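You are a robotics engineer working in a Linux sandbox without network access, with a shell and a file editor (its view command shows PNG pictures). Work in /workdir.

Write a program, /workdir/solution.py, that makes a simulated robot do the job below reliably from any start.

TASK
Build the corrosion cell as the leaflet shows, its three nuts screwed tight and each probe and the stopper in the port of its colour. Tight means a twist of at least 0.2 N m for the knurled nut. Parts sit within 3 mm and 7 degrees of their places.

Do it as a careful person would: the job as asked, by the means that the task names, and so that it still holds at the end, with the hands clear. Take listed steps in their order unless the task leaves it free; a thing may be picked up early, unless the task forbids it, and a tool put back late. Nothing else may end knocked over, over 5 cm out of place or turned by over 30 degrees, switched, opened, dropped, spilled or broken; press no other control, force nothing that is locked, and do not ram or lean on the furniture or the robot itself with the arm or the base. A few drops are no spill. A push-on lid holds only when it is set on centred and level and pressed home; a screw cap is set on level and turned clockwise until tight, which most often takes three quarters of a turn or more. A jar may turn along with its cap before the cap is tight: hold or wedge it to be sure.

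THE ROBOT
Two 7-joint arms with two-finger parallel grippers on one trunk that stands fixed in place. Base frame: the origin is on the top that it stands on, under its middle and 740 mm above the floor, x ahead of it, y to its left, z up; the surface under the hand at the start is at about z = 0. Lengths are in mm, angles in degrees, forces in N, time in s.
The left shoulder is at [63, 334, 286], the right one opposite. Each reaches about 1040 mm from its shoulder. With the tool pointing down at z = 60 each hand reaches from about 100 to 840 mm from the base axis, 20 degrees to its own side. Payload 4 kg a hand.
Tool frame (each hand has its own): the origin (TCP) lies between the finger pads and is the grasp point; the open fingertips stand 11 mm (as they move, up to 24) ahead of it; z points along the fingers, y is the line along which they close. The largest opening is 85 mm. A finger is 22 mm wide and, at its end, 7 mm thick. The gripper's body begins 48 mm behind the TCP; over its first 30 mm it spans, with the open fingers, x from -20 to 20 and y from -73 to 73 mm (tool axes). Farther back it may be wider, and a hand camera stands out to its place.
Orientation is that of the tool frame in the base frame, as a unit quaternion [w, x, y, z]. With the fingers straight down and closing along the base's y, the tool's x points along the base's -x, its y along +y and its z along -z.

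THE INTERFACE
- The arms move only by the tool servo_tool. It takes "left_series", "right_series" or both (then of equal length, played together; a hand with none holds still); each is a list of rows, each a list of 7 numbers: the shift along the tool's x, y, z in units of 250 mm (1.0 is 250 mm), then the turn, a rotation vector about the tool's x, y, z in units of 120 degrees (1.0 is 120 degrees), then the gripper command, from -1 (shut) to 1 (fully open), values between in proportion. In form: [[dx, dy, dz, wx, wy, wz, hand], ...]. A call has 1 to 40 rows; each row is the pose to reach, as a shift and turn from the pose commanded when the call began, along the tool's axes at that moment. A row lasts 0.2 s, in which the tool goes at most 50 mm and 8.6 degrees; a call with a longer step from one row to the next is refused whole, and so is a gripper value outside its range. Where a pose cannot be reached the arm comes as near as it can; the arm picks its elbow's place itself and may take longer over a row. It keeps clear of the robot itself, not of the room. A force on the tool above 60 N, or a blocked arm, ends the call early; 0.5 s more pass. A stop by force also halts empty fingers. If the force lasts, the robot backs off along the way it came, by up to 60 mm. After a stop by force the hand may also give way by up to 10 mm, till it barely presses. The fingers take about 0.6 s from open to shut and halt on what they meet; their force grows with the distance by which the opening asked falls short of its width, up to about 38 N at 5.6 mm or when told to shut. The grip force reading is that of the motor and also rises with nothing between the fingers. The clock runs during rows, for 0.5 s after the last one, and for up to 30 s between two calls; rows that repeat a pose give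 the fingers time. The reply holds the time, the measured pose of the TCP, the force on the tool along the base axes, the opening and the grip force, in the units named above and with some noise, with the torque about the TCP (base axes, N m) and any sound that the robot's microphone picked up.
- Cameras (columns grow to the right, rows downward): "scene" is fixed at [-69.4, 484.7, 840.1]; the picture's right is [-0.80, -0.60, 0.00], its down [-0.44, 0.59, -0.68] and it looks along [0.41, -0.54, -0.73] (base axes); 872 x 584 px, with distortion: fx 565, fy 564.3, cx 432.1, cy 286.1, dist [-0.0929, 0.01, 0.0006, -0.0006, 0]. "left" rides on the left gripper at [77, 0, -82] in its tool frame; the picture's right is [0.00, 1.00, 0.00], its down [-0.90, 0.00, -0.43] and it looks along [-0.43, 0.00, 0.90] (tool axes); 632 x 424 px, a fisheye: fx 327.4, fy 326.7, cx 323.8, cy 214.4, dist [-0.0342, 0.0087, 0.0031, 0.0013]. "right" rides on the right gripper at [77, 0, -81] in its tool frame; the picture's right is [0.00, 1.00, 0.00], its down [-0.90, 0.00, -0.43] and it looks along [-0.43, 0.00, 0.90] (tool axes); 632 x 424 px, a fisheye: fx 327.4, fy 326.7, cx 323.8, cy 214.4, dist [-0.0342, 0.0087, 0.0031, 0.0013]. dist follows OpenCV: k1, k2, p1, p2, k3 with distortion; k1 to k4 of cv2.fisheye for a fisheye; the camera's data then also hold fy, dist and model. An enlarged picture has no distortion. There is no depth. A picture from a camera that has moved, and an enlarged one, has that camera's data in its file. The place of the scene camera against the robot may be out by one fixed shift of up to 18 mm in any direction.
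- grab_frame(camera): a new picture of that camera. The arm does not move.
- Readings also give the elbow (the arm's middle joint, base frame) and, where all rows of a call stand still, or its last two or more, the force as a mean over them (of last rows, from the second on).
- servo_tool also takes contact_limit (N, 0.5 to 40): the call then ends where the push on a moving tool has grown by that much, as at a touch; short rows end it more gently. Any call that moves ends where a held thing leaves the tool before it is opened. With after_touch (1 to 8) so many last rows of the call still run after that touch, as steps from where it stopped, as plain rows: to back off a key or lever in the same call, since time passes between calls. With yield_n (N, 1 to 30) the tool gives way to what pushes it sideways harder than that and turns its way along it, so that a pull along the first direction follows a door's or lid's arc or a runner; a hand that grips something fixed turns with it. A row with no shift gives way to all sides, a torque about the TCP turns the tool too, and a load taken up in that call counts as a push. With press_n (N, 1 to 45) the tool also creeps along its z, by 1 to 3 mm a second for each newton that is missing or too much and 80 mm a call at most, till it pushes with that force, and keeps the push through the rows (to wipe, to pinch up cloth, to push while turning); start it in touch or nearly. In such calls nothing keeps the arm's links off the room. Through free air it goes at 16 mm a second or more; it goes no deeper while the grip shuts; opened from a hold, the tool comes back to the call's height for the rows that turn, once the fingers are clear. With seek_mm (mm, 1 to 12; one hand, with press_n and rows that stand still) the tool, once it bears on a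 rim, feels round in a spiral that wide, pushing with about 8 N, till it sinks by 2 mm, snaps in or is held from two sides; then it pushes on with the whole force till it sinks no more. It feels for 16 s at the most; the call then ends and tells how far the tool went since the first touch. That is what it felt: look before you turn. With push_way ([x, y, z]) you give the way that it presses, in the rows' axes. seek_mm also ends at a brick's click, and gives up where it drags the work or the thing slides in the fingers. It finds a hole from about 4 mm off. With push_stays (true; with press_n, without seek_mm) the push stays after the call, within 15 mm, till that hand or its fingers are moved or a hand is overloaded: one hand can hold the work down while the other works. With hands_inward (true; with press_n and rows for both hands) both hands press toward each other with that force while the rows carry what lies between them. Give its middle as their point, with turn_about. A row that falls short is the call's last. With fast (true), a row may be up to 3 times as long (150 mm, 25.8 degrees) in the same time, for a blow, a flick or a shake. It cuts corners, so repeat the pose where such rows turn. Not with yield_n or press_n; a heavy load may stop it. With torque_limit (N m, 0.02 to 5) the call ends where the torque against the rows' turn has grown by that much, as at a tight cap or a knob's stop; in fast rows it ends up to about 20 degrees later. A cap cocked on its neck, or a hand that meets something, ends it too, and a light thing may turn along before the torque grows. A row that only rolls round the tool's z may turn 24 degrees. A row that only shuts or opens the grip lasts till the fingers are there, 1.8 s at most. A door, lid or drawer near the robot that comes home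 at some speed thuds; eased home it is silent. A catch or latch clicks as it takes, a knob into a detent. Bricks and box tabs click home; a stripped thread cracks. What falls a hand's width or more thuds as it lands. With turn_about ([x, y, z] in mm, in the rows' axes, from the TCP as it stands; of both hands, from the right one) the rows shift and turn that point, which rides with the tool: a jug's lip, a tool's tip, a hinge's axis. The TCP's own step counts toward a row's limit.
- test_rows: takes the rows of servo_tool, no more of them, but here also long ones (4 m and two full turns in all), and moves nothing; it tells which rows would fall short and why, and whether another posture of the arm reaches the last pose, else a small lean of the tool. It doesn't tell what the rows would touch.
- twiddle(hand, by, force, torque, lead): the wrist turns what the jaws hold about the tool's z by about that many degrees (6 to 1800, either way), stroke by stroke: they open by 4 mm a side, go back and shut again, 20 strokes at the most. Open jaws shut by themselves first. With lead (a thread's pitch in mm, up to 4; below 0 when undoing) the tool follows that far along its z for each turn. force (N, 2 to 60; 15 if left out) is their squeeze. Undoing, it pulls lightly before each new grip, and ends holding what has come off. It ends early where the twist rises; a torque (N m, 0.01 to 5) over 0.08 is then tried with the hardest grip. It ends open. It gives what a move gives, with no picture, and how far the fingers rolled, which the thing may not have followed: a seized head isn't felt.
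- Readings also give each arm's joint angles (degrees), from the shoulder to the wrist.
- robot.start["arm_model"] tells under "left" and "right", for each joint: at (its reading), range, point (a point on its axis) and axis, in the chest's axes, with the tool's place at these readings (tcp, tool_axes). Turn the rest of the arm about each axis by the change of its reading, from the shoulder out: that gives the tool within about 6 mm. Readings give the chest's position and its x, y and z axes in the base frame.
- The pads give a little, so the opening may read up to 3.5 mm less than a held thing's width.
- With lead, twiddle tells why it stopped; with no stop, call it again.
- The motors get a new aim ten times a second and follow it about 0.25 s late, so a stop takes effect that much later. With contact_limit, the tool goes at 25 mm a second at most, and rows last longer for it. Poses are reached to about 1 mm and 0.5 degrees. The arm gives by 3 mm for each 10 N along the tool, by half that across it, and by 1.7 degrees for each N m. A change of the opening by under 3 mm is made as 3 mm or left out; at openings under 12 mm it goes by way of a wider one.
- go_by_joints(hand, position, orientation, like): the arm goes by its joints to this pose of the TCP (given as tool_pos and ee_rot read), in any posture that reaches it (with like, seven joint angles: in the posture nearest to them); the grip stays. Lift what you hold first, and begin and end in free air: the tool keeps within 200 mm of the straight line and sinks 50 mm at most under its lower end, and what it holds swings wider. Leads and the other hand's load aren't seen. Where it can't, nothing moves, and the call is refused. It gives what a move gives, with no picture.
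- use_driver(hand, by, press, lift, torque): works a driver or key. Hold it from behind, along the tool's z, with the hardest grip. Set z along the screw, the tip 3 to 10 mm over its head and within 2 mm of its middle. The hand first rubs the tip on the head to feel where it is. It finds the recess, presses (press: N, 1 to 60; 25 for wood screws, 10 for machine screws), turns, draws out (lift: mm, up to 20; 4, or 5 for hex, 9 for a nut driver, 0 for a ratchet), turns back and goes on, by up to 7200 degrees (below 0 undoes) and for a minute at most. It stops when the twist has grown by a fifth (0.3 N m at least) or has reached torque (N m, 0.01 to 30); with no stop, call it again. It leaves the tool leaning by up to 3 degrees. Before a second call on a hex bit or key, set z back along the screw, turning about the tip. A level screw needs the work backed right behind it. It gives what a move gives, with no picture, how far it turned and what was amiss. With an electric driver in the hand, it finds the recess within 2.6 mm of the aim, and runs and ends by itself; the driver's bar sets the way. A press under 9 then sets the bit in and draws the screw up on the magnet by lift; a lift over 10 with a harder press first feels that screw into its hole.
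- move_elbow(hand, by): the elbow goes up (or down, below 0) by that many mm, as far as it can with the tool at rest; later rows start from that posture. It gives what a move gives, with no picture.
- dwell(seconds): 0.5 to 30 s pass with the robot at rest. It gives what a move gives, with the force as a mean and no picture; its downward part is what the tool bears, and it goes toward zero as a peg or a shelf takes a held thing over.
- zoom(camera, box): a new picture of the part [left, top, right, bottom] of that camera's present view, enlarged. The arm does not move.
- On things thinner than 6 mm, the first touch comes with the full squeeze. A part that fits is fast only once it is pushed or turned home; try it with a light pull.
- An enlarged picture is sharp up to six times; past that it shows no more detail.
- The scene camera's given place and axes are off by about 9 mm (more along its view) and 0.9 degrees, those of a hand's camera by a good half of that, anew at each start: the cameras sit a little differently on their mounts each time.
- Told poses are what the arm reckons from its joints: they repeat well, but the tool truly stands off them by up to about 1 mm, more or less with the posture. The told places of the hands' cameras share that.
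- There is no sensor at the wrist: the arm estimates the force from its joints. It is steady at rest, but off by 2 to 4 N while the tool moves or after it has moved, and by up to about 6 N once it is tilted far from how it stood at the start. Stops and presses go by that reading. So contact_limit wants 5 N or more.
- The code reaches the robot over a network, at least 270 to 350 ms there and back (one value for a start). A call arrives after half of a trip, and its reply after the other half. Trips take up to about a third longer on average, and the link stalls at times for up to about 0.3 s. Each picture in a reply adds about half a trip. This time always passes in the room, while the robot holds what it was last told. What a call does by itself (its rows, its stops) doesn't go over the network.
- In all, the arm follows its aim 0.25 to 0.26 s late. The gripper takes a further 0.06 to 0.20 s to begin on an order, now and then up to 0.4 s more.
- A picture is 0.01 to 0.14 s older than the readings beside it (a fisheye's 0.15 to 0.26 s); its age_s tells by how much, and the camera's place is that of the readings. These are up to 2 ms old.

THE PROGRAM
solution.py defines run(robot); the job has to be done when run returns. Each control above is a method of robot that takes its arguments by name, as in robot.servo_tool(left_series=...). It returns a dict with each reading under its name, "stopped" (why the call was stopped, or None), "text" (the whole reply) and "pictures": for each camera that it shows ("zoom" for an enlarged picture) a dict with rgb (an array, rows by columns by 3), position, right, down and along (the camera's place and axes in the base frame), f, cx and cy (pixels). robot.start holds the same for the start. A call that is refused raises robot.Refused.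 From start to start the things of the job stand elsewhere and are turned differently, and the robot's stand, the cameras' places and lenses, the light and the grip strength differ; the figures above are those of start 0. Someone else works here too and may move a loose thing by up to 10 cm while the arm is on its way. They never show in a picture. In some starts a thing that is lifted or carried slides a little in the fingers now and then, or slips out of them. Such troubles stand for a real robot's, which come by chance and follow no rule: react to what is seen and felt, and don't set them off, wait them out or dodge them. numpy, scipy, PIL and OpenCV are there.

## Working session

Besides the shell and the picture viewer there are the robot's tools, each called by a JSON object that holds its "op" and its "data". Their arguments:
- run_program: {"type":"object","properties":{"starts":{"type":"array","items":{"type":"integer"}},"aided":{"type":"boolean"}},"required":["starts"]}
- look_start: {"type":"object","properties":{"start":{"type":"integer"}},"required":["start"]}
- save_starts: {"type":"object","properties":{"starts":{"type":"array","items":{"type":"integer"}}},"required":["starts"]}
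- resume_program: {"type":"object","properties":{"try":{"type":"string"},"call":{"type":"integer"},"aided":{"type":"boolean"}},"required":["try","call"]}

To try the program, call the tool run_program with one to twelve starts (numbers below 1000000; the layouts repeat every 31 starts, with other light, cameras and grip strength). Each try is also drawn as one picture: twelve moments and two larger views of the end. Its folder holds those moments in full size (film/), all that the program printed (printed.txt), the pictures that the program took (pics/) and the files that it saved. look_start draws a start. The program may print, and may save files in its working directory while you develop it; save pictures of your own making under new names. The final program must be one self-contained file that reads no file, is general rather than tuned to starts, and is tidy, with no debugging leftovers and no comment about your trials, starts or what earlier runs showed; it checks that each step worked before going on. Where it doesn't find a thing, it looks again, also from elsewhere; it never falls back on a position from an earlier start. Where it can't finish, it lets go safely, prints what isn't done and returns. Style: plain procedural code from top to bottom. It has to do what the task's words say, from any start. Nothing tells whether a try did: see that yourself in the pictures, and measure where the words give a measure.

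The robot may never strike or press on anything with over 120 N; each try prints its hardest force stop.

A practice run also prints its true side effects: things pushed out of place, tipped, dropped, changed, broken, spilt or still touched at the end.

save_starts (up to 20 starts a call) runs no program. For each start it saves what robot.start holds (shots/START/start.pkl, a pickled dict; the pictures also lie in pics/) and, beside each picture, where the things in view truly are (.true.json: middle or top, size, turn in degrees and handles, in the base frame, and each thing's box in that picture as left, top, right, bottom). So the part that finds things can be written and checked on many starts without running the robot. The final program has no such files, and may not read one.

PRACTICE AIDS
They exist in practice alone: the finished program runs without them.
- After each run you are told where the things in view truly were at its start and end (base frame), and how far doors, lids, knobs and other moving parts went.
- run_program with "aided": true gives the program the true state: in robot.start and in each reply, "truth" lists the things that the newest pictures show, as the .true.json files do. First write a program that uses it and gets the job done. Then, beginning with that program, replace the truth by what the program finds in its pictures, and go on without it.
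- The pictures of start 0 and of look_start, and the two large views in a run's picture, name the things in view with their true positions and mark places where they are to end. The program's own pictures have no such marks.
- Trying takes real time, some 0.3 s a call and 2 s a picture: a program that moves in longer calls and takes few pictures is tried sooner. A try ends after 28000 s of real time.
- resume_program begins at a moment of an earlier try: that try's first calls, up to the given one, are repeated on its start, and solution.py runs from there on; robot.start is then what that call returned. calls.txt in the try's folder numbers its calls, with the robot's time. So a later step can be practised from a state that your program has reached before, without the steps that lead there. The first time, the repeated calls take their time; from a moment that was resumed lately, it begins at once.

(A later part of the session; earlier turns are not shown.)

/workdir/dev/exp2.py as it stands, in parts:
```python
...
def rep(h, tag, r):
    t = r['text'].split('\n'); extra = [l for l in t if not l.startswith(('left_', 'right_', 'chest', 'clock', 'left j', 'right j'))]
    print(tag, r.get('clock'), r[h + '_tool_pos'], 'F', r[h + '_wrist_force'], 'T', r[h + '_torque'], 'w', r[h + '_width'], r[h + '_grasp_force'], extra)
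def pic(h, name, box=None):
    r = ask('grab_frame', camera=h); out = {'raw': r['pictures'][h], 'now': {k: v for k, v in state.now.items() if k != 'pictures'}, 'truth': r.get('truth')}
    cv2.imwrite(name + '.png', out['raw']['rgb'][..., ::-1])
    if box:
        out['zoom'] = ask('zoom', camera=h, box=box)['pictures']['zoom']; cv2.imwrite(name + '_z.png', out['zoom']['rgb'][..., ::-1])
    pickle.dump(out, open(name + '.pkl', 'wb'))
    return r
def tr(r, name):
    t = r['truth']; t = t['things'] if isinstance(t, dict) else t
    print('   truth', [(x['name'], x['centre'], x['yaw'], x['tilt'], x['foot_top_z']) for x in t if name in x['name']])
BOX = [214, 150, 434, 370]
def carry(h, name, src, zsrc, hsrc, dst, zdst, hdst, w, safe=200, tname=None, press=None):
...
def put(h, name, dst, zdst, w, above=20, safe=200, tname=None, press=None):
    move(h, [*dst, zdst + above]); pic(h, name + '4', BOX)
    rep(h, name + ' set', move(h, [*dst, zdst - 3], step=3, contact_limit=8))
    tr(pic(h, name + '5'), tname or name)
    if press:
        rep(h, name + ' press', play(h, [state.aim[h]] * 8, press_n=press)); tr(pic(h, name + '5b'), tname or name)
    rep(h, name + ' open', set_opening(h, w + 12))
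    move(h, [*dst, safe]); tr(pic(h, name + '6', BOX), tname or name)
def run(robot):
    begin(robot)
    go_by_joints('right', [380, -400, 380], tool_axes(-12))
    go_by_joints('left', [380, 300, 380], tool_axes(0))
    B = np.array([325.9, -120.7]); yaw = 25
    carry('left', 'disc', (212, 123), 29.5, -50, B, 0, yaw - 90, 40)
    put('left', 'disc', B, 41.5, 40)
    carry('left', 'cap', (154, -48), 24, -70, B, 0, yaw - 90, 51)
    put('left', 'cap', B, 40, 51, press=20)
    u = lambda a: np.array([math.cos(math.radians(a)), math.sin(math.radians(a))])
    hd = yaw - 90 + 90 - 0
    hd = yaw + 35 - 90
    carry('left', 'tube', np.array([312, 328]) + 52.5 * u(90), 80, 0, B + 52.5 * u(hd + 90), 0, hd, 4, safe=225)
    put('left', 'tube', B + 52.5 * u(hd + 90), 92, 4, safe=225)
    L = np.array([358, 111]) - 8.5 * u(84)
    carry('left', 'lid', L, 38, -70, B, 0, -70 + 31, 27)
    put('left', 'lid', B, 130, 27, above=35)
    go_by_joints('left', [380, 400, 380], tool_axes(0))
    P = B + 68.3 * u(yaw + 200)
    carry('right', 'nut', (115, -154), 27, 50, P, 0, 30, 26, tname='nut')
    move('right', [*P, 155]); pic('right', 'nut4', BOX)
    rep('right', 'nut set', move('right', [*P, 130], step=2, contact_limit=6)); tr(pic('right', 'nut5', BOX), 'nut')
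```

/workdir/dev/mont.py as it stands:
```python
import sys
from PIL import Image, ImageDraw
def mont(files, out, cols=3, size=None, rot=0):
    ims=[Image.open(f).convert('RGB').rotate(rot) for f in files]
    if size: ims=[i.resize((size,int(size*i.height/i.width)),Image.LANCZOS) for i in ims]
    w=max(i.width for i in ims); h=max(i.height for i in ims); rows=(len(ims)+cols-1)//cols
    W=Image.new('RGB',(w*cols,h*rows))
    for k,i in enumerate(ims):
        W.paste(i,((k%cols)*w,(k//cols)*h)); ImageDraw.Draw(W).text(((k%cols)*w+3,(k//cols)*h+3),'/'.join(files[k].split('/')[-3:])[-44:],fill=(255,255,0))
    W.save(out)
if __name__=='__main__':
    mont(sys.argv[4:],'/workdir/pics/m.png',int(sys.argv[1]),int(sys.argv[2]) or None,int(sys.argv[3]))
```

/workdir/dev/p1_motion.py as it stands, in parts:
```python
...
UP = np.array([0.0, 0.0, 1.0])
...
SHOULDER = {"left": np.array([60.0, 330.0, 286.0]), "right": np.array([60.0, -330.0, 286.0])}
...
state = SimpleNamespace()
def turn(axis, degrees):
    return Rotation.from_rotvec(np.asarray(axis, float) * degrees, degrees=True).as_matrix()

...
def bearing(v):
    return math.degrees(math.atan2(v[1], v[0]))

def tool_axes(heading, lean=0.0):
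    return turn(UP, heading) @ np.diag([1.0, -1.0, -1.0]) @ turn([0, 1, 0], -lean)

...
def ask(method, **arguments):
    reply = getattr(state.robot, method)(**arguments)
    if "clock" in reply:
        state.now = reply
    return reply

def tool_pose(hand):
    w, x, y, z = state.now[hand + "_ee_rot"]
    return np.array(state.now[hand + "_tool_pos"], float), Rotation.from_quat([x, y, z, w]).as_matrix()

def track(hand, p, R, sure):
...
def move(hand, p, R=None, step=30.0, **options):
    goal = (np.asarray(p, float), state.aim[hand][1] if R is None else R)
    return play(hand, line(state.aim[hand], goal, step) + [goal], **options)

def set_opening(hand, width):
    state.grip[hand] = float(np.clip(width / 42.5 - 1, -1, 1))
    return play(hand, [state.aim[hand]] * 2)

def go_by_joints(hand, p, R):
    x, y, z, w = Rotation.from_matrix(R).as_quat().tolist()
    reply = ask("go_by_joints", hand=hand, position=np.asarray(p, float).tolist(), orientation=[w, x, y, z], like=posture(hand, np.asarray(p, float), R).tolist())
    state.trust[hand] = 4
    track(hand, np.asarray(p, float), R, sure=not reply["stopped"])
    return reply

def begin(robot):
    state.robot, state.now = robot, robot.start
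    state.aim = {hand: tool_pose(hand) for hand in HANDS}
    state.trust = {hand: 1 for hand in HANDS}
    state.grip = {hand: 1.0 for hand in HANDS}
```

View /workdir/pics/m.png

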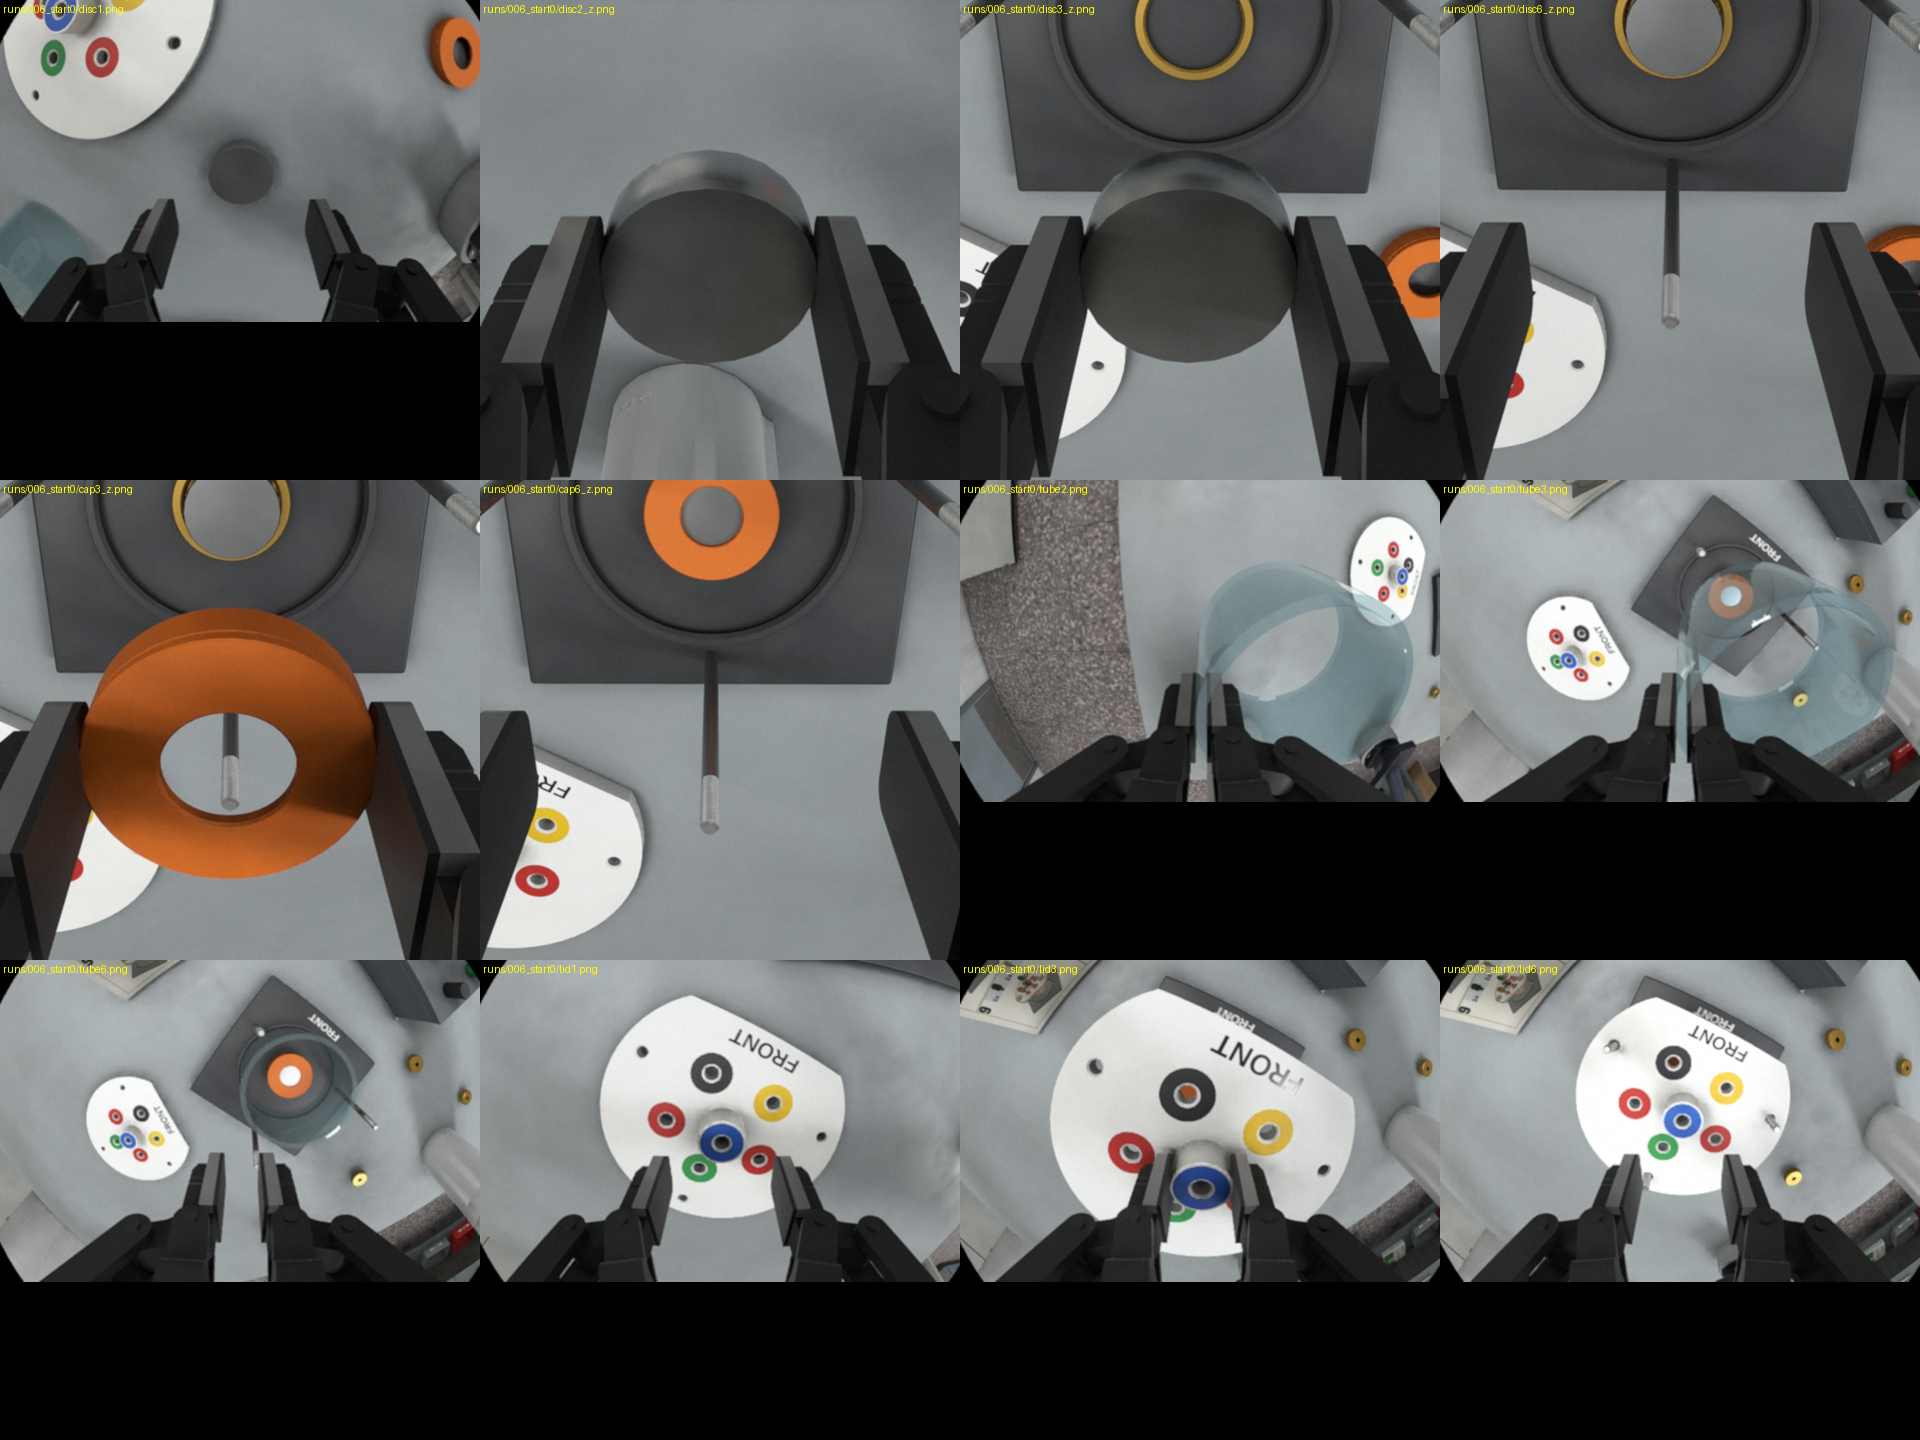

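```bash
cd /workdir; python3 - <<'EOF'
s=open('dev/exp2.py').read()
s=s[:s.index('def run(robot)')]
s=s.replace("extra)\n","[e[:400] for e in extra])\n")
open('dev/expc.py','w').write(s)
EOF
cat > dev/exp3.py <<'EOF'
def run(robot):
    begin(robot)
    B = np.array([325.9, -121.2]); yaw = 25
    u = lambda a: np.array([math.cos(math.radians(a)), math.sin(math.radians(a))])
    h = 'left'
    P = B + 68.3 * u(yaw + 200)
    carry(h, 'nut', (115, -154), 27, -20, P, 0, -66, 26, tname='nut')
    move(h, [*P, 155]); pic(h, 'nut4', BOX)
    rep(h, 'nut set', move(h, [*P, 130], step=2, contact_limit=6)); tr(pic(h, 'nut5', BOX), 'nut')
    for i in range(5):
        r = ask('twiddle', hand=h, by=360, lead=1.0, torque=0.3); rep(h, 'twiddle', r); print(r[h + '_joint angles']); tr(pic(h, 'nut6_%d' % i, BOX), 'nut'); tr(r, 'base')
    track(h, *tool_pose(h), sure=False); state.grip[h] = 0
    move(h, [*P, 220])
    go_by_joints('left', [380, 400, 380], tool_axes(0))
    h = 'right'
    carry(h, 'ref', (419, -353), 129, 12 + 90, B, 0, yaw - 0, 17, safe=270, tname='reference')
    put(h, 'ref', B, 129 + 24, 17, above=95, safe=270, tname='reference', press=20)
    P = B + 35.8 * u(yaw + 162)
    carry(h, 'gra', (408, -304), 129, 12 + 90, P, 0, yaw + 162 - 180, 17, safe=270, tname='graphite')
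    put(h, 'gra', P, 129 + 6, 17, above=70, safe=270, tname='graphite', press=20)
    P = B + 35.8 * u(yaw + 306)
    carry(h, 'sto', (357, -315), 129, 12 + 90, P, 0, yaw + 306, 17, safe=240, tname='stopper')
    put(h, 'sto', P, 129 + 6, 17, above=30, safe=240, tname='stopper', press=20)
    P = B + 35.8 * u(yaw + 90)
    carry(h, 'gas', (368, -364), 129, 12 + 90, P, 0, yaw + 90, 17, safe=270, tname='gas')
    put(h, 'gas', P, 129 + 6, 17, above=80, safe=270, tname='gas', press=20)
    P = B + 35.8 * u(yaw + 234)
    carry(h, 'tem', (429, -402), 129, 12 + 90, P, 0, yaw + 234 - 180, 17, safe=270, tname='temp')
    put(h, 'tem', P, 129 + 6, 17, above=65, safe=270, tname='temp', press=20)
    set_opening(h, 85)
    go_by_joints('right', [330, -200, 260], tool_axes(0))
    go_by_joints('left', [330, 200, 380], np.array([[0, 0, 0.], [0, 0, 0], [0, 0, 0]]) + turn(UP, -90) @ np.diag([1., -1, -1]) @ turn([0, 1, 0], 90 + 20))
    pic('left', 'g1', [166, 62, 466, 362])
    move('right', [330, -200, 260], tool_axes(90))
    pic('left', 'g2', [166, 62, 466, 362])
EOF
cat dev/p1_motion.py dev/expc.py dev/exp3.py > solution.py
```

```text
(no output)
```

{"op": "resume_program", "data": {"try": "runs/006_start0", "call": 97, "aided": true}}

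```text
start 0: the program crashed; ended at 565 s after 165 calls; force stops 0; side effects: none; picture: runs/007_start0/film.png
truly, at the start (base frame, mm): cell base middle [326.0, -121.0, 61.0], turned 25.0 degrees; polished sample disc middle [212.0, 123.0, 7.0], turned 100.0 degrees; masking cap middle [154.0, -48.0, 6.0], turned -12.0 degrees; cell tube middle [312.0, 328.0, 40.0], turned 136.0 degrees; cell lid middle [358.0, 111.0, 15.0], turned -6.0 degrees; graphite electrode middle [408.0, -304.0, 84.0], turned -168.0 degrees; graphite electrode middle [378.0, -413.0, 84.0], turned -168.0 degrees; gas tube middle [368.0, -364.0, 82.0], turned -168.0 degrees; temperature probe middle [429.0, -402.0, 88.0], turned -168.0 degrees; port stopper middle [357.0, -315.0, 105.0], turned -168.0 degrees; reference electrode middle [419.0, -353.0, 72.0], turned -168.0 degrees; knurled nut middle [115.0, -154.0, 8.0], turned -13.0 degrees; knurled nut middle [254.0, -298.0, 8.0], turned 35.0 degrees; knurled nut middle [145.0, -401.0, 8.0], turned 45.0 degrees; electrode holder middle [393.0, -359.0, 50.0], turned -78.0 degrees; leaflet middle [609.0, -209.0, 133.0], turned -89.0 degrees
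truly, at the end (base frame, mm): cell base middle [326.0, -121.0, 61.0], turned 25.0 degrees; masking cap middle [326.0, -122.0, 25.0], turned -7.0 degrees; cell tube middle [326.0, -121.0, 54.0], turned 106.0 degrees; cell lid middle [322.0, -114.0, 109.0], turned 25.0 degrees; graphite electrode middle [290.0, -126.0, 88.0], turned 97.0 degrees; graphite electrode middle [378.0, -413.0, 84.0], turned -168.0 degrees; gas tube middle [311.0, -89.0, 86.0], turned -155.0 degrees; temperature probe middle [318.0, -157.0, 92.0], turned 169.0 degrees; port stopper middle [357.0, -139.0, 109.0], turned 61.0 degrees; reference electrode middle [326.0, -121.0, 96.0], turned 115.0 degrees; knurled nut middle [277.0, -170.0, 114.0], turned 53.0 degrees; knurled nut middle [254.0, -298.0, 8.0], turned 35.0 degrees; knurled nut middle [145.0, -401.0, 8.0], turned 45.0 degrees; electrode holder middle [393.0, -359.0, 50.0], turned -78.0 degrees; leaflet middle [609.0, -209.0, 133.0], turned -89.0 degrees
2.2, 19.7] T [-0.45, -0.12, 0.23] w 16.7 37.8 []
   truth [('gas tube', [311.0, -88.0, 86.0], -154.0, 0, [34.0, 138.0])]
gas open 518.1 [311.0, -88.3, 133.1] F [-0.9, 0.6, -1.2] T [-0.28, -0.21, 0.27] w 29.4 0.0 []
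   truth [('gas tube', [311.0, -88.0, 86.0], -154.0, 0, [34.0, 138.0])]
tem down 531.8 [428.5, -401.7, 129.4] F [-0.9, 0.2, 1.3] T [-0.13, -0.01, 0.17] w 39.7 0.1 []
tem grip 533.4 [428.6, -401.8, 129.6] F [-0.9, 0.2, 1.6] T [-0.15, 0.01, 0.17] w 16.7 37.6 []
tem up 535.5 [428.9, -401.6, 270.5] F [-0.8, 0.2, 0.1] T [-0.14, -0.18, 0.1] w 16.7 37.9 []
   truth [('temperature probe', [429.0, -402.0, 228.0], -168.0, 0, [187.0, 270.0])]
tem over 540.9 [319.0, -156.0, 270.3] F [-0.2, 0.9, -0.4] T [-0.29, -0.08, 0.05] w 16.7 37.7 []
   truth [('temperature probe', [319.0, -157.0, 228.0], 169.0, 0, [187.0, 270.0])]
tem set 550.1 [318.6, -156.3, 133.5] F [-0.7, 0.6, 2.7] T [-0.26, 0.07, 0.18] w 16.7 37.9 []
   truth [('temperature probe', [318.0, -157.0, 92.0], 169.0, 0, [50.0, 133.0])]
tem press 553.0 [318.6, -156.3, 133.5] F [-3.1, -1.2, 17.4] T [-0.29, 0.16, 0.19] w 16.7 38.2 []
   truth [('temperature probe', [318.0, -157.0, 92.0], 169.0, 0, [50.0, 133.0])]
tem open 555.3 [318.4, -156.5, 133.4] F [-0.8, 1.2, -0.9] T [-0.32, -0.03, 0.17] w 29.4 0.1 []
   truth [('temperature probe', [318.0, -157.0, 92.0], 169.0, 0, [50.0, 133.0])]
Traceback (most recent call last):
  File "solution.py", line 165, in run
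    go_by_joints('left', [330, 200, 380], np.array([[0, 0, 0.], [0, 0, 0], [0, 0, 0]]) + turn(UP, -90) @ np.diag([1., -1, -1]) @ turn([0, 1, 0], 90 + 20))
    ~~~~~~~~~~~~^^^^^^^^^^^^^^^^^^^^^^^^^^^^^^^^^^^^^^^^^^^^^^^^^^^^^^^^^^^^^^^^^^^^^^^^^^^^^^^^^^^^^^^^^^^^^^^^^^^^^^^^^^^^^^^^^^^^^^^^^^^^^^^^^^^^^^^^^^
  File "solution.py", line 92, in go_by_joints
    reply = ask("go_by_joints", hand=hand, position=np.asarray(p, float).tolist(), orientation=[w, x, y, z], like=posture(hand, np.asarray(p, float), R).tolist())
  File "solution.py", line 47, in ask
    reply = getattr(state.robot, method)(**arguments)
Refused: it found no way there; nothing moved
```

```bash
cd /workdir; d=runs/007_start0; grep -v -E "down|over| open|truth..\('cell base" $d/printed.txt | head -52 | sed -E "s/, \('knurled nut', \[254.*//; s/, \('graphite electrode', \[378.*//" | cut -c1-520; python3 dev/mont.py 5 380 0 $d/nut1_z.png $d/nut3_z.png $d/nut4_z.png $d/nut6_0_z.png $d/nut6_4_z.png $d/ref3_z.png $d/gra3_z.png $d/sto3_z.png $d/gas3_z.png $d/tem3_z.png
```

```text
nut grip 161.6 [115.5, -154.1, 27.2] F [-1.4, 0.0, 0.9] T [-0.09, -0.18, 0.14] w 26.7 37.6 []
nut up 163.8 [114.7, -153.6, 200.7] F [-1.2, -1.2, -1.4] T [0.24, -0.16, -0.02] w 26.7 38.1 []
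   truth [('knurled nut', [114.0, -154.0, 181.0], -13.0, 0, [173.0, 189.0])
   truth [('knurled nut', [277.0, -170.0, 181.0], -59.0, 0, [173.0, 189.0])
nut set 174.7 [277.3, -169.4, 146.8] F [-0.6, -0.8, -1.3] T [0.08, 0.08, 0.0] w 26.7 37.2 ["stopped in row 7 (left hand): the force on the tool changed by as much as was asked; the commanded pose now lies on the row's line, as far along as the tool got"]
   truth [('knurled nut', [277.0, -170.0, 127.0], -59.0, 0, [119.0, 136.0])
twiddle 198.2 [277.0, -169.7, 145.4] F [0.7, -0.8, 1.0] T [0.02, 0.16, 0.0] w 40.3 0.0 ['fingers rolled: 360.0', 'strokes: 3']
[40.5, 50.7, -52.2, 78.1, 40.5, 70.4, 150.5]
   truth [('knurled nut', [277.0, -170.0, 118.0], -63.0, 0, [110.0, 126.0])
twiddle 231.2 [276.9, -169.3, 144.9] F [-0.4, -0.2, -0.6] T [0.11, 0.27, 0.05] w 39.7 0.0 ['fingers rolled: 360.0', 'strokes: 3']
[39.7, 51.1, -53.6, 78.6, 41.7, 70.4, 149.6]
   truth [('knurled nut', [277.0, -170.0, 117.0], -63.0, 0, [109.0, 125.0])
twiddle 264.1 [277.4, -169.5, 144.4] F [-2.3, -0.9, -0.9] T [0.2, -0.28, 0.16] w 39.7 0.0 ['fingers rolled: 360.0', 'strokes: 3']
[39.2, 51.7, -54.5, 78.3, 42.2, 70.7, 149.7]
   truth [('knurled nut', [277.0, -170.0, 116.0], -64.0, 0, [108.0, 124.0])
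twiddle 297.0 [276.9, -169.3, 144.2] F [-1.0, -0.3, -0.3] T [0.25, 0.07, 0.21] w 40.0 0.1 ['fingers rolled: 360.0', 'strokes: 3']
[38.9, 51.8, -55.1, 78.7, 42.6, 70.6, 149.6]
   truth [('knurled nut', [277.0, -170.0, 115.0], -64.0, 0, [107.0, 123.0])
twiddle 338.2 [277.0, -169.7, 145.9] F [-0.4, -1.3, 0.8] T [0.24, 0.05, 0.15] w 0.0 30.6 ['fingers rolled: 225.0', 'strokes: 3', 'stopped: the grip shut on nothing']
[58.1, 40.8, -13.9, 79.1, 9.4, 60.9, 0.1]
   truth [('knurled nut', [277.0, -170.0, 114.0], 53.0, 0, [106.0, 122.0])
ref grip 360.7 [419.3, -352.9, 129.0] F [-0.9, 1.9, 0.9] T [-0.36, -0.16, 0.11] w 16.7 37.7 []
ref up 362.7 [418.7, -352.1, 270.7] F [-2.3, 1.5, -1.5] T [-0.32, -0.32, 0.06] w 16.7 37.9 []
   truth [('reference electrode', [419.0, -352.0, 213.0], -168.0, 0, [155.0, 270.0])]
   truth [('reference electrode', [326.0, -121.0, 212.0], 115.0, 0, [155.0, 270.0])]
ref set 381.8 [326.2, -120.7, 152.8] F [-1.5, 1.5, 0.6] T [-0.48, -0.28, 0.03] w 16.7 37.7 ["stopped in row 34 (right hand): the force on the tool changed by as much as was asked; the commanded pose now lies on the row's line, as far along as the tool got"]
   truth [('reference electrode', [326.0, -121.0, 96.0], 115.0, 0, [38.0, 153.0])]
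ref press 384.7 [326.3, -120.7, 152.8] F [-5.6, -1.9, 21.9] T [-0.56, -0.11, 0.03] w 16.7 37.5 []
   truth [('reference electrode', [326.0, -121.0, 96.0], 115.0, 0, [38.0, 153.0])]
   truth [('reference electrode', [326.0, -121.0, 96.0], 115.0, 0, [38.0, 153.0])]
gra grip 405.4 [408.0, -304.1, 129.2] F [-1.5, 0.9, 0.2] T [-0.3, -0.25, 0.03] w 16.7 38.0 []
gra up 407.5 [407.7, -303.8, 270.5] F [-0.3, 1.0, -1.1] T [-0.31, -0.2, 0.14] w 16.7 37.9 []
   truth [('graphite electrode', [408.0, -304.0, 225.0], -168.0, 0, [179.0, 270.0])
   truth [('graphite electrode', [290.0, -126.0, 224.0], 97.0, 0, [179.0, 270.0])
gra set 425.7 [290.6, -125.7, 133.0] F [-2.4, 0.4, 3.2] T [-0.05, -0.32, 0.22] w 16.7 37.6 []
   truth [('graphite electrode', [290.0, -126.0, 88.0], 97.0, 0, [42.0, 133.0])
gra press 428.6 [290.7, -125.6, 133.0] F [-5.1, -2.1, 18.9] T [-0.13, -0.23, 0.27] w 16.7 37.8 []
   truth [('graphite electrode', [290.0, -126.0, 88.0], 98.0, 0, [42.0, 133.0])
   truth [('graphite electrode', [290.0, -126.0, 88.0], 97.0, 0, [42.0, 133.0])
sto grip 450.7 [356.7, -315.0, 129.0] F [-0.2, 1.6, 0.4] T [-0.37, 0.03, 0.17] w 16.7 38.0 []
sto up 452.6 [356.2, -314.8, 240.1] F [-1.2, 2.0, 0.2] T [-0.38, -0.2, -0.02] w 16.7 37.7 []
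   truth [('port stopper', [357.0, -315.0, 216.0], -168.0, 0, [195.0, 237.0])]
   truth [('port stopper', [356.0, -138.0, 216.0], 62.0, 0, [195.0, 237.0])]
sto set 469.6 [357.5, -138.2, 133.2] F [-2.2, 0.1, 2.5] T [-0.07, -0.24, 0.11] w 16.7 37.4 []
   truth [('port stopper', [357.0, -138.0, 109.0], 62.0, 0, [88.0, 130.0])]
sto press 472.6 [357.7, -138.2, 133.2] F [-6.1, -2.7, 21.3] T [-0.16, -0.17, 0.16] w 16.7 37.5 []
   truth [('port stopper', [357.0, -138.0, 109.0], 62.0, 0, [88.0, 130.0])]
   truth [('port stopper', [357.0, -138.0, 109.0], 62.0, 0, [88.0, 130.0])]
gas grip 496.4 [367.8, -364.0, 129.3] F [-2.4, 0.8, 1.2] T [-0.18, -0.35, 0.11] w 16.7 38.1 []
gas up 498.5 [368.2, -364.3, 269.9] F [-1.5, 1.1, -0.3] T [-0.17, -0.23, 0.09] w 16.7 37.8 []
   truth [('gas tube', [368.0, -365.0, 223.0], -168.0, 0, [171.0, 275.0])]
   truth [('gas tube', [311.0, -89.0, 223.0], -154.0, 0, [171.0, 275.0])]
```

View /workdir/pics/m.png

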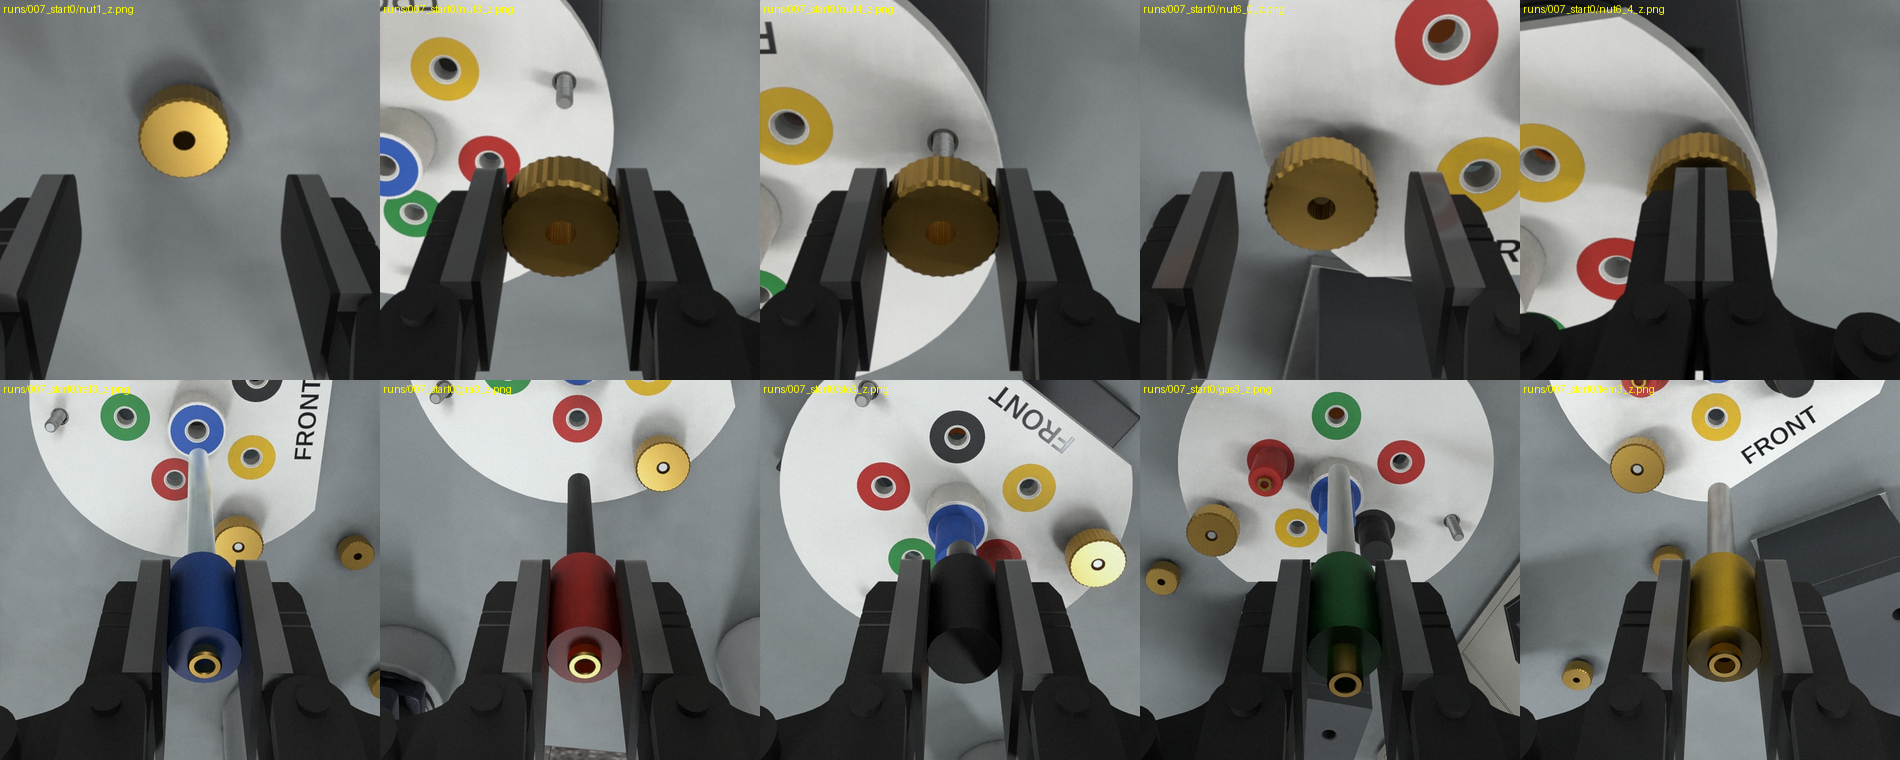

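```bash
cd /workdir
grep -n -m3 twiddle runs/007_start0/calls.txt; cat > dev/exp4.py <<'EOF'
import time
def run(robot):
    begin(robot); t0 = time.time()
    h = 'left'; state.grip[h] = -1
    P = tool_pose(h)[0][:2]
    rep(h, 'push', move(h, [*P, 135], step=2, contact_limit=12)); tr(pic(h, 'n0', BOX), 'nut')
    print('time', time.time() - t0)
    az = bearing(tool_pose(h)[0] - SHOULDER[h])
    P = np.array([277.4, -169.6])
    set_opening(h, 36)
    z = 111 + 27.
    for k in range(8):
        move(h, [*P, z], tool_axes(az + 0)); move(h, [*P, z], tool_axes(az + 135)) if k == 0 else None
        p0, R0 = state.aim[h]
        rows = []
        def add(a, dz, g): rows.append([0, 0, dz / 250, 0, 0, a / 120, g])
        g0 = 36 / 42.5 - 1
        if k > 0:
            move(h, [*P, z], tool_axes(az + 135))
        rep(h, 'shut', set_opening(h, 0))
        for i in range(1, 13): add(22.5 * i, 0.75 * i / 12, -1)
        r = ask('servo_tool', left_series=rows, torque_limit=0.3); rep(h, 'stroke', r); print(r[h + '_joint angles'])
        track(h, np.array([*P, z - .75]), tool_axes(az - 135), not r['stopped'])
        z -= 0.75
        set_opening(h, 36)
        tr(ask('grab_frame', camera=h), 'nut')
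        print('time', time.time() - t0)
    move(h, [*P, z], tool_axes(az))
    for i in range(2):
        r = ask('twiddle', hand=h, by=720, lead=1.0, torque=0.35); rep(h, 'twiddle', r); print(r[h + '_joint angles']); r = pic(h, 'nut6_%d' % i, BOX); tr(r, 'nut'); tr(r, 'base')
        print('time', time.time() - t0)
    track(h, *tool_pose(h), sure=False); state.grip[h] = g0
    for lim in (0.2, 0.3):
        move(h, tool_pose(h)[0], tool_axes(az + 40))
        rep(h, 'shut', set_opening(h, 0))
        r = ask('servo_tool', left_series=[[0, 0, 0, 0, 0, 2 * i / 120, -1] for i in range(1, 21)], torque_limit=lim); rep(h, 'check', r); print(r[h + '_joint angles'])
        track(h, *tool_pose(h), sure=False)
        rep(h, 'open', set_opening(h, 36)); r = ask('grab_frame', camera=h); tr(r, 'nut'); tr(r, 'base')
    set_opening(h, 85)
    move(h, [*P, 250])
    go_by_joints('left', [330, 250, 330], tool_axes(90) @ turn([0, 1, 0], -62) @ turn(UP, 180) @ turn(UP, 0) if False else turn(UP, -90) @ np.diag([-1., 1, -1]) @ turn([0, 1, 0], -55) @ turn(UP, 180))
    go_by_joints('right', [330, -170, 180], tool_axes(0))
    pic('left', 'g1', [166, 112, 466, 412])
    move('right', [330, -170, 180], tool_axes(90))
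    pic('left', 'g2', [166, 112, 466, 412])
    print('time', time.time() - t0)
EOF
cat dev/p1_motion.py dev/expc.py dev/exp4.py > solution.py
```

```text
118:118 198.2 s twiddle
121:121 231.2 s twiddle
124:124 264.1 s twiddle
```

{"op": "resume_program", "data": {"try": "runs/007_start0", "call": 117, "aided": true}}

```text
start 0: the program ran to its end; ended at 431 s after 78 calls; force stops 0; side effects: none; picture: runs/008_start0/film.png
truly, at the start (base frame, mm): cell base middle [326.0, -121.0, 61.0], turned 25.0 degrees; polished sample disc middle [212.0, 123.0, 7.0], turned 100.0 degrees; masking cap middle [154.0, -48.0, 6.0], turned -12.0 degrees; cell tube middle [312.0, 328.0, 40.0], turned 136.0 degrees; cell lid middle [358.0, 111.0, 15.0], turned -6.0 degrees; graphite electrode middle [408.0, -304.0, 84.0], turned -168.0 degrees; graphite electrode middle [378.0, -413.0, 84.0], turned -168.0 degrees; gas tube middle [368.0, -364.0, 82.0], turned -168.0 degrees; temperature probe middle [429.0, -402.0, 88.0], turned -168.0 degrees; port stopper middle [357.0, -315.0, 105.0], turned -168.0 degrees; reference electrode middle [419.0, -353.0, 72.0], turned -168.0 degrees; knurled nut middle [115.0, -154.0, 8.0], turned -13.0 degrees; knurled nut middle [254.0, -298.0, 8.0], turned 35.0 degrees; knurled nut middle [145.0, -401.0, 8.0], turned 45.0 degrees; electrode holder middle [393.0, -359.0, 50.0], turned -78.0 degrees; leaflet middle [609.0, -209.0, 133.0], turned -89.0 degrees
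truly, at the end (base frame, mm): cell base middle [326.0, -121.0, 61.0], turned 25.0 degrees; masking cap middle [326.0, -122.0, 25.0], turned -7.0 degrees; cell tube middle [326.0, -121.0, 54.0], turned 106.0 degrees; cell lid middle [321.0, -114.0, 113.0], turned 25.0 degrees; graphite electrode middle [408.0, -304.0, 84.0], turned -168.0 degrees; graphite electrode middle [378.0, -413.0, 84.0], turned -168.0 degrees; gas tube middle [368.0, -364.0, 82.0], turned -168.0 degrees; temperature probe middle [429.0, -402.0, 88.0], turned -168.0 degrees; port stopper middle [357.0, -315.0, 105.0], turned -168.0 degrees; reference electrode middle [419.0, -353.0, 72.0], turned -168.0 degrees; knurled nut middle [277.0, -170.0, 111.0], turned 86.0 degrees; knurled nut middle [254.0, -298.0, 8.0], turned 35.0 degrees; knurled nut middle [145.0, -401.0, 8.0], turned 45.0 degrees; electrode holder middle [393.0, -359.0, 50.0], turned -78.0 degrees; leaflet middle [609.0, -209.0, 133.0], turned -89.0 degrees
time 279.1590917110443
twiddle 378.8 [276.9, -169.1, 130.8] F [-1.3, -1.1, 1.0] T [0.25, -0.07, -0.01] w 40.3 0.0 ['fingers rolled: 408.0', 'strokes: 5', 'stopped: the twist at the wrist rose to the torque asked for']
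[42.1, 49.5, -46.7, 79.9, 37.1, 65.8, 31.9]
   truth [('knurled nut', [277.0, -170.0, 111.0], 102.0, 0, [103.0, 120.0]), ('knurled nut', [254.0, -298.0, 8.0], 35.0, 0, [0.0, 16.0]), ('knurled nut', [145.0, -401.0, 8.0], 45.0, 0, [0.0, 16.0])]
   truth [('cell base', [326.0, -121.0, 61.0], 25.0, 0, [0.0, 121.0])]
time 372.5672504901886
twiddle 391.9 [277.4, -168.8, 130.6] F [-1.7, -0.2, 0.3] T [-0.04, -0.26, 0.06] w 39.1 0.0 ['fingers rolled: 2.0', 'strokes: 2', 'stopped: the twist at the wrist rose to the torque asked for']
[40.9, 50.8, -49.6, 79.6, 39.3, 67.2, 45.0]
   truth [('knurled nut', [277.0, -170.0, 111.0], 88.0, 0, [103.0, 119.0]), ('knurled nut', [254.0, -298.0, 8.0], 35.0, 0, [0.0, 16.0]), ('knurled nut', [145.0, -401.0, 8.0], 45.0, 0, [0.0, 16.0])]
   truth [('cell base', [326.0, -121.0, 61.0], 25.0, 0, [0.0, 121.0])]
time 391.04921221733093
shut 399.0 [277.0, -169.5, 131.1] F [-0.6, -3.1, 1.3] T [0.29, 0.22, -0.01] w 26.4 37.4 []
check 400.2 [277.1, -169.5, 131.1] F [-1.1, -0.8, 0.4] T [0.15, 0.18, -0.07] w 26.4 37.9 ['stopped in row 2 (left hand): the torque grew by the amount asked; the commanded pose is now the measured one']
[54.3, 43.1, -21.6, 79.9, 16.8, 60.1, -51.8]
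open 401.6 [277.1, -169.5, 131.1] F [-1.3, -0.5, -0.4] T [0.2, 0.09, -0.01] w 35.6 0.0 []
   truth [('knurled nut', [277.0, -170.0, 111.0], 88.0, 0, [103.0, 119.0]), ('knurled nut', [254.0, -298.0, 8.0], 35.0, 0, [0.0, 16.0]), ('knurled nut', [145.0, -401.0, 8.0], 45.0, 0, [0.0, 16.0])]
   truth [('cell base', [326.0, -121.0, 61.0], 25.0, 0, [0.0, 121.0])]
shut 404.9 [277.1, -169.5, 131.1] F [0.2, -0.4, 0.6] T [0.2, 0.26, -0.01] w 26.4 37.6 []
check 406.3 [277.2, -169.6, 131.1] F [-0.4, -0.4, 0.7] T [0.16, 0.1, 0.12] w 26.7 37.7 ['stopped in row 3 (left hand): the torque grew by the amount asked; the commanded pose is now the measured one']
[54.1, 43.1, -22.0, 79.8, 17.2, 60.2, -50.2]
open 408.1 [277.3, -169.6, 131.1] F [-0.3, -0.1, 0.7] T [0.16, 0.09, 0.04] w 35.6 0.1 []
   truth [('knurled nut', [277.0, -170.0, 111.0], 86.0, 0, [103.0, 119.0]), ('knurled nut', [254.0, -298.0, 8.0], 35.0, 0, [0.0, 16.0]), ('knurled nut', [145.0, -401.0, 8.0], 45.0, 0, [0.0, 16.0])]
   truth [('cell base', [326.0, -121.0, 61.0], 25.0, 0, [0.0, 121.0])]
time 427.49035716056824
```

```bash
cd /workdir; d=runs/008_start0; sed -E "s/, \('knurled nut', \[254.*//; s/the commanded pose now.*//" $d/printed.txt | grep -v shut | cut -c1-260;  python3 dev/mont.py 2 0 0 $d/g1_z.png $d/g2_z.png
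```

```text
push 177.9 [276.9, -169.3, 137.3] F [-2.9, 2.1, 4.1] T [0.36, 0.06, 0.07] w 26.7 37.9 []
   truth [('knurled nut', [277.0, -170.0, 118.0], -60.0, 0, [110.0, 126.0])
time 9.648165702819824
stroke 194.0 [277.0, -169.4, 137.6] F [-4.3, -1.0, 2.3] T [0.29, -0.09, 0.1] w 26.7 38.0 []
[35.3, 59.9, -69.8, 78.4, 55.8, 78.9, 96.8]
   truth [('knurled nut', [277.0, -170.0, 117.0], 29.0, 0, [109.0, 125.0])
time 42.66485404968262
stroke 209.3 [277.1, -169.2, 136.8] F [-2.1, -1.1, 0.1] T [0.22, -0.11, 0.23] w 26.7 37.7 ['stopped in row 3 (left hand): the torque grew by the amount asked; the commanded pose is now the measured one']
[54.8, 42.7, -20.8, 79.0, 15.8, 61.3, -104.0]
   truth [('knurled nut', [277.0, -170.0, 117.0], -14.0, 0, [109.0, 125.0])
time 64.33479881286621
stroke 227.4 [277.6, -169.6, 135.8] F [-1.8, -0.6, -0.2] T [0.1, -0.03, 0.02] w 26.7 38.0 []
[33.6, 67.5, -82.6, 78.6, 66.6, 87.5, 91.4]
   truth [('knurled nut', [277.0, -170.0, 116.0], 76.0, 0, [108.0, 124.0])
time 99.37136554718018
stroke 247.9 [277.3, -169.6, 134.9] F [-1.2, -0.6, 0.2] T [0.26, -0.08, 0.1] w 26.7 37.8 []
[33.7, 68.3, -83.4, 78.3, 67.3, 88.4, 91.0]
   truth [('knurled nut', [277.0, -170.0, 116.0], 166.0, 0, [108.0, 124.0])
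time 135.66997623443604
stroke 267.6 [277.0, -169.7, 134.6] F [-0.8, -1.3, 2.4] T [0.53, 0.05, 0.12] w 26.7 37.7 []
[33.7, 69.0, -84.6, 78.3, 68.4, 89.4, 90.8]
   truth [('knurled nut', [277.0, -170.0, 115.0], -105.0, 0, [107.0, 123.0])
time 167.06903505325317
stroke 286.2 [276.9, -169.4, 133.1] F [-1.4, -0.6, 0.0] T [0.16, 0.13, 0.16] w 26.7 37.7 []
[33.6, 69.8, -85.7, 78.5, 69.4, 90.0, 90.3]
   truth [('knurled nut', [277.0, -170.0, 114.0], -14.0, 0, [106.0, 122.0])
time 197.1611979007721
stroke 306.5 [277.1, -169.4, 132.9] F [-2.0, -1.1, 0.3] T [0.29, -0.05, 0.1] w 26.7 37.7 []
[33.5, 70.7, -86.9, 78.5, 70.4, 91.0, 90.0]
   truth [('knurled nut', [277.0, -170.0, 113.0], 75.0, 0, [105.0, 121.0])
time 238.01308870315552
stroke 325.9 [276.9, -169.6, 132.1] F [-3.3, 2.6, 0.4] T [0.21, -0.03, 0.09] w 26.7 38.2 []
[33.5, 71.4, -87.9, 78.4, 71.1, 91.7, 89.6]
   truth [('knurled nut', [277.0, -170.0, 113.0], 165.0, 0, [105.0, 121.0])
time 279.1590917110443
twiddle 378.8 [276.9, -169.1, 130.8] F [-1.3, -1.1, 1.0] T [0.25, -0.07, -0.01] w 40.3 0.0 ['fingers rolled: 408.0', 'strokes: 5', 'stopped: the twist at the wrist rose to the torque asked for']
[42.1, 49.5, -46.7, 79.9, 37.1, 65.8, 31.9]
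   truth [('knurled nut', [277.0, -170.0, 111.0], 102.0, 0, [103.0, 120.0])
   truth [('cell base', [326.0, -121.0, 61.0], 25.0, 0, [0.0, 121.0])]
time 372.5672504901886
twiddle 391.9 [277.4, -168.8, 130.6] F [-1.7, -0.2, 0.3] T [-0.04, -0.26, 0.06] w 39.1 0.0 ['fingers rolled: 2.0', 'strokes: 2', 'stopped: the twist at the wrist rose to the torque asked for']
[40.9, 50.8, -49.6, 79.6, 39.3, 67.2, 45.0]
   truth [('knurled nut', [277.0, -170.0, 111.0], 88.0, 0, [103.0, 119.0])
   truth [('cell base', [326.0, -121.0, 61.0], 25.0, 0, [0.0, 121.0])]
time 391.04921221733093
check 400.2 [277.1, -169.5, 131.1] F [-1.1, -0.8, 0.4] T [0.15, 0.18, -0.07] w 26.4 37.9 ['stopped in row 2 (left hand): the torque grew by the amount asked; the commanded pose is now the measured one']
[54.3, 43.1, -21.6, 79.9, 16.8, 60.1, -51.8]
open 401.6 [277.1, -169.5, 131.1] F [-1.3, -0.5, -0.4] T [0.2, 0.09, -0.01] w 35.6 0.0 []
   truth [('knurled nut', [277.0, -170.0, 111.0], 88.0, 0, [103.0, 119.0])
   truth [('cell base', [326.0, -121.0, 61.0], 25.0, 0, [0.0, 121.0])]
check 406.3 [277.2, -169.6, 131.1] F [-0.4, -0.4, 0.7] T [0.16, 0.1, 0.12] w 26.7 37.7 ['stopped in row 3 (left hand): the torque grew by the amount asked; the commanded pose is now the measured one']
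[54.1, 43.1, -22.0, 79.8, 17.2, 60.2, -50.2]
open 408.1 [277.3, -169.6, 131.1] F [-0.3, -0.1, 0.7] T [0.16, 0.09, 0.04] w 35.6 0.1 []
   truth [('knurled nut', [277.0, -170.0, 111.0], 86.0, 0, [103.0, 119.0])
   truth [('cell base', [326.0, -121.0, 61.0], 25.0, 0, [0.0, 121.0])]
time 427.49035716056824
```

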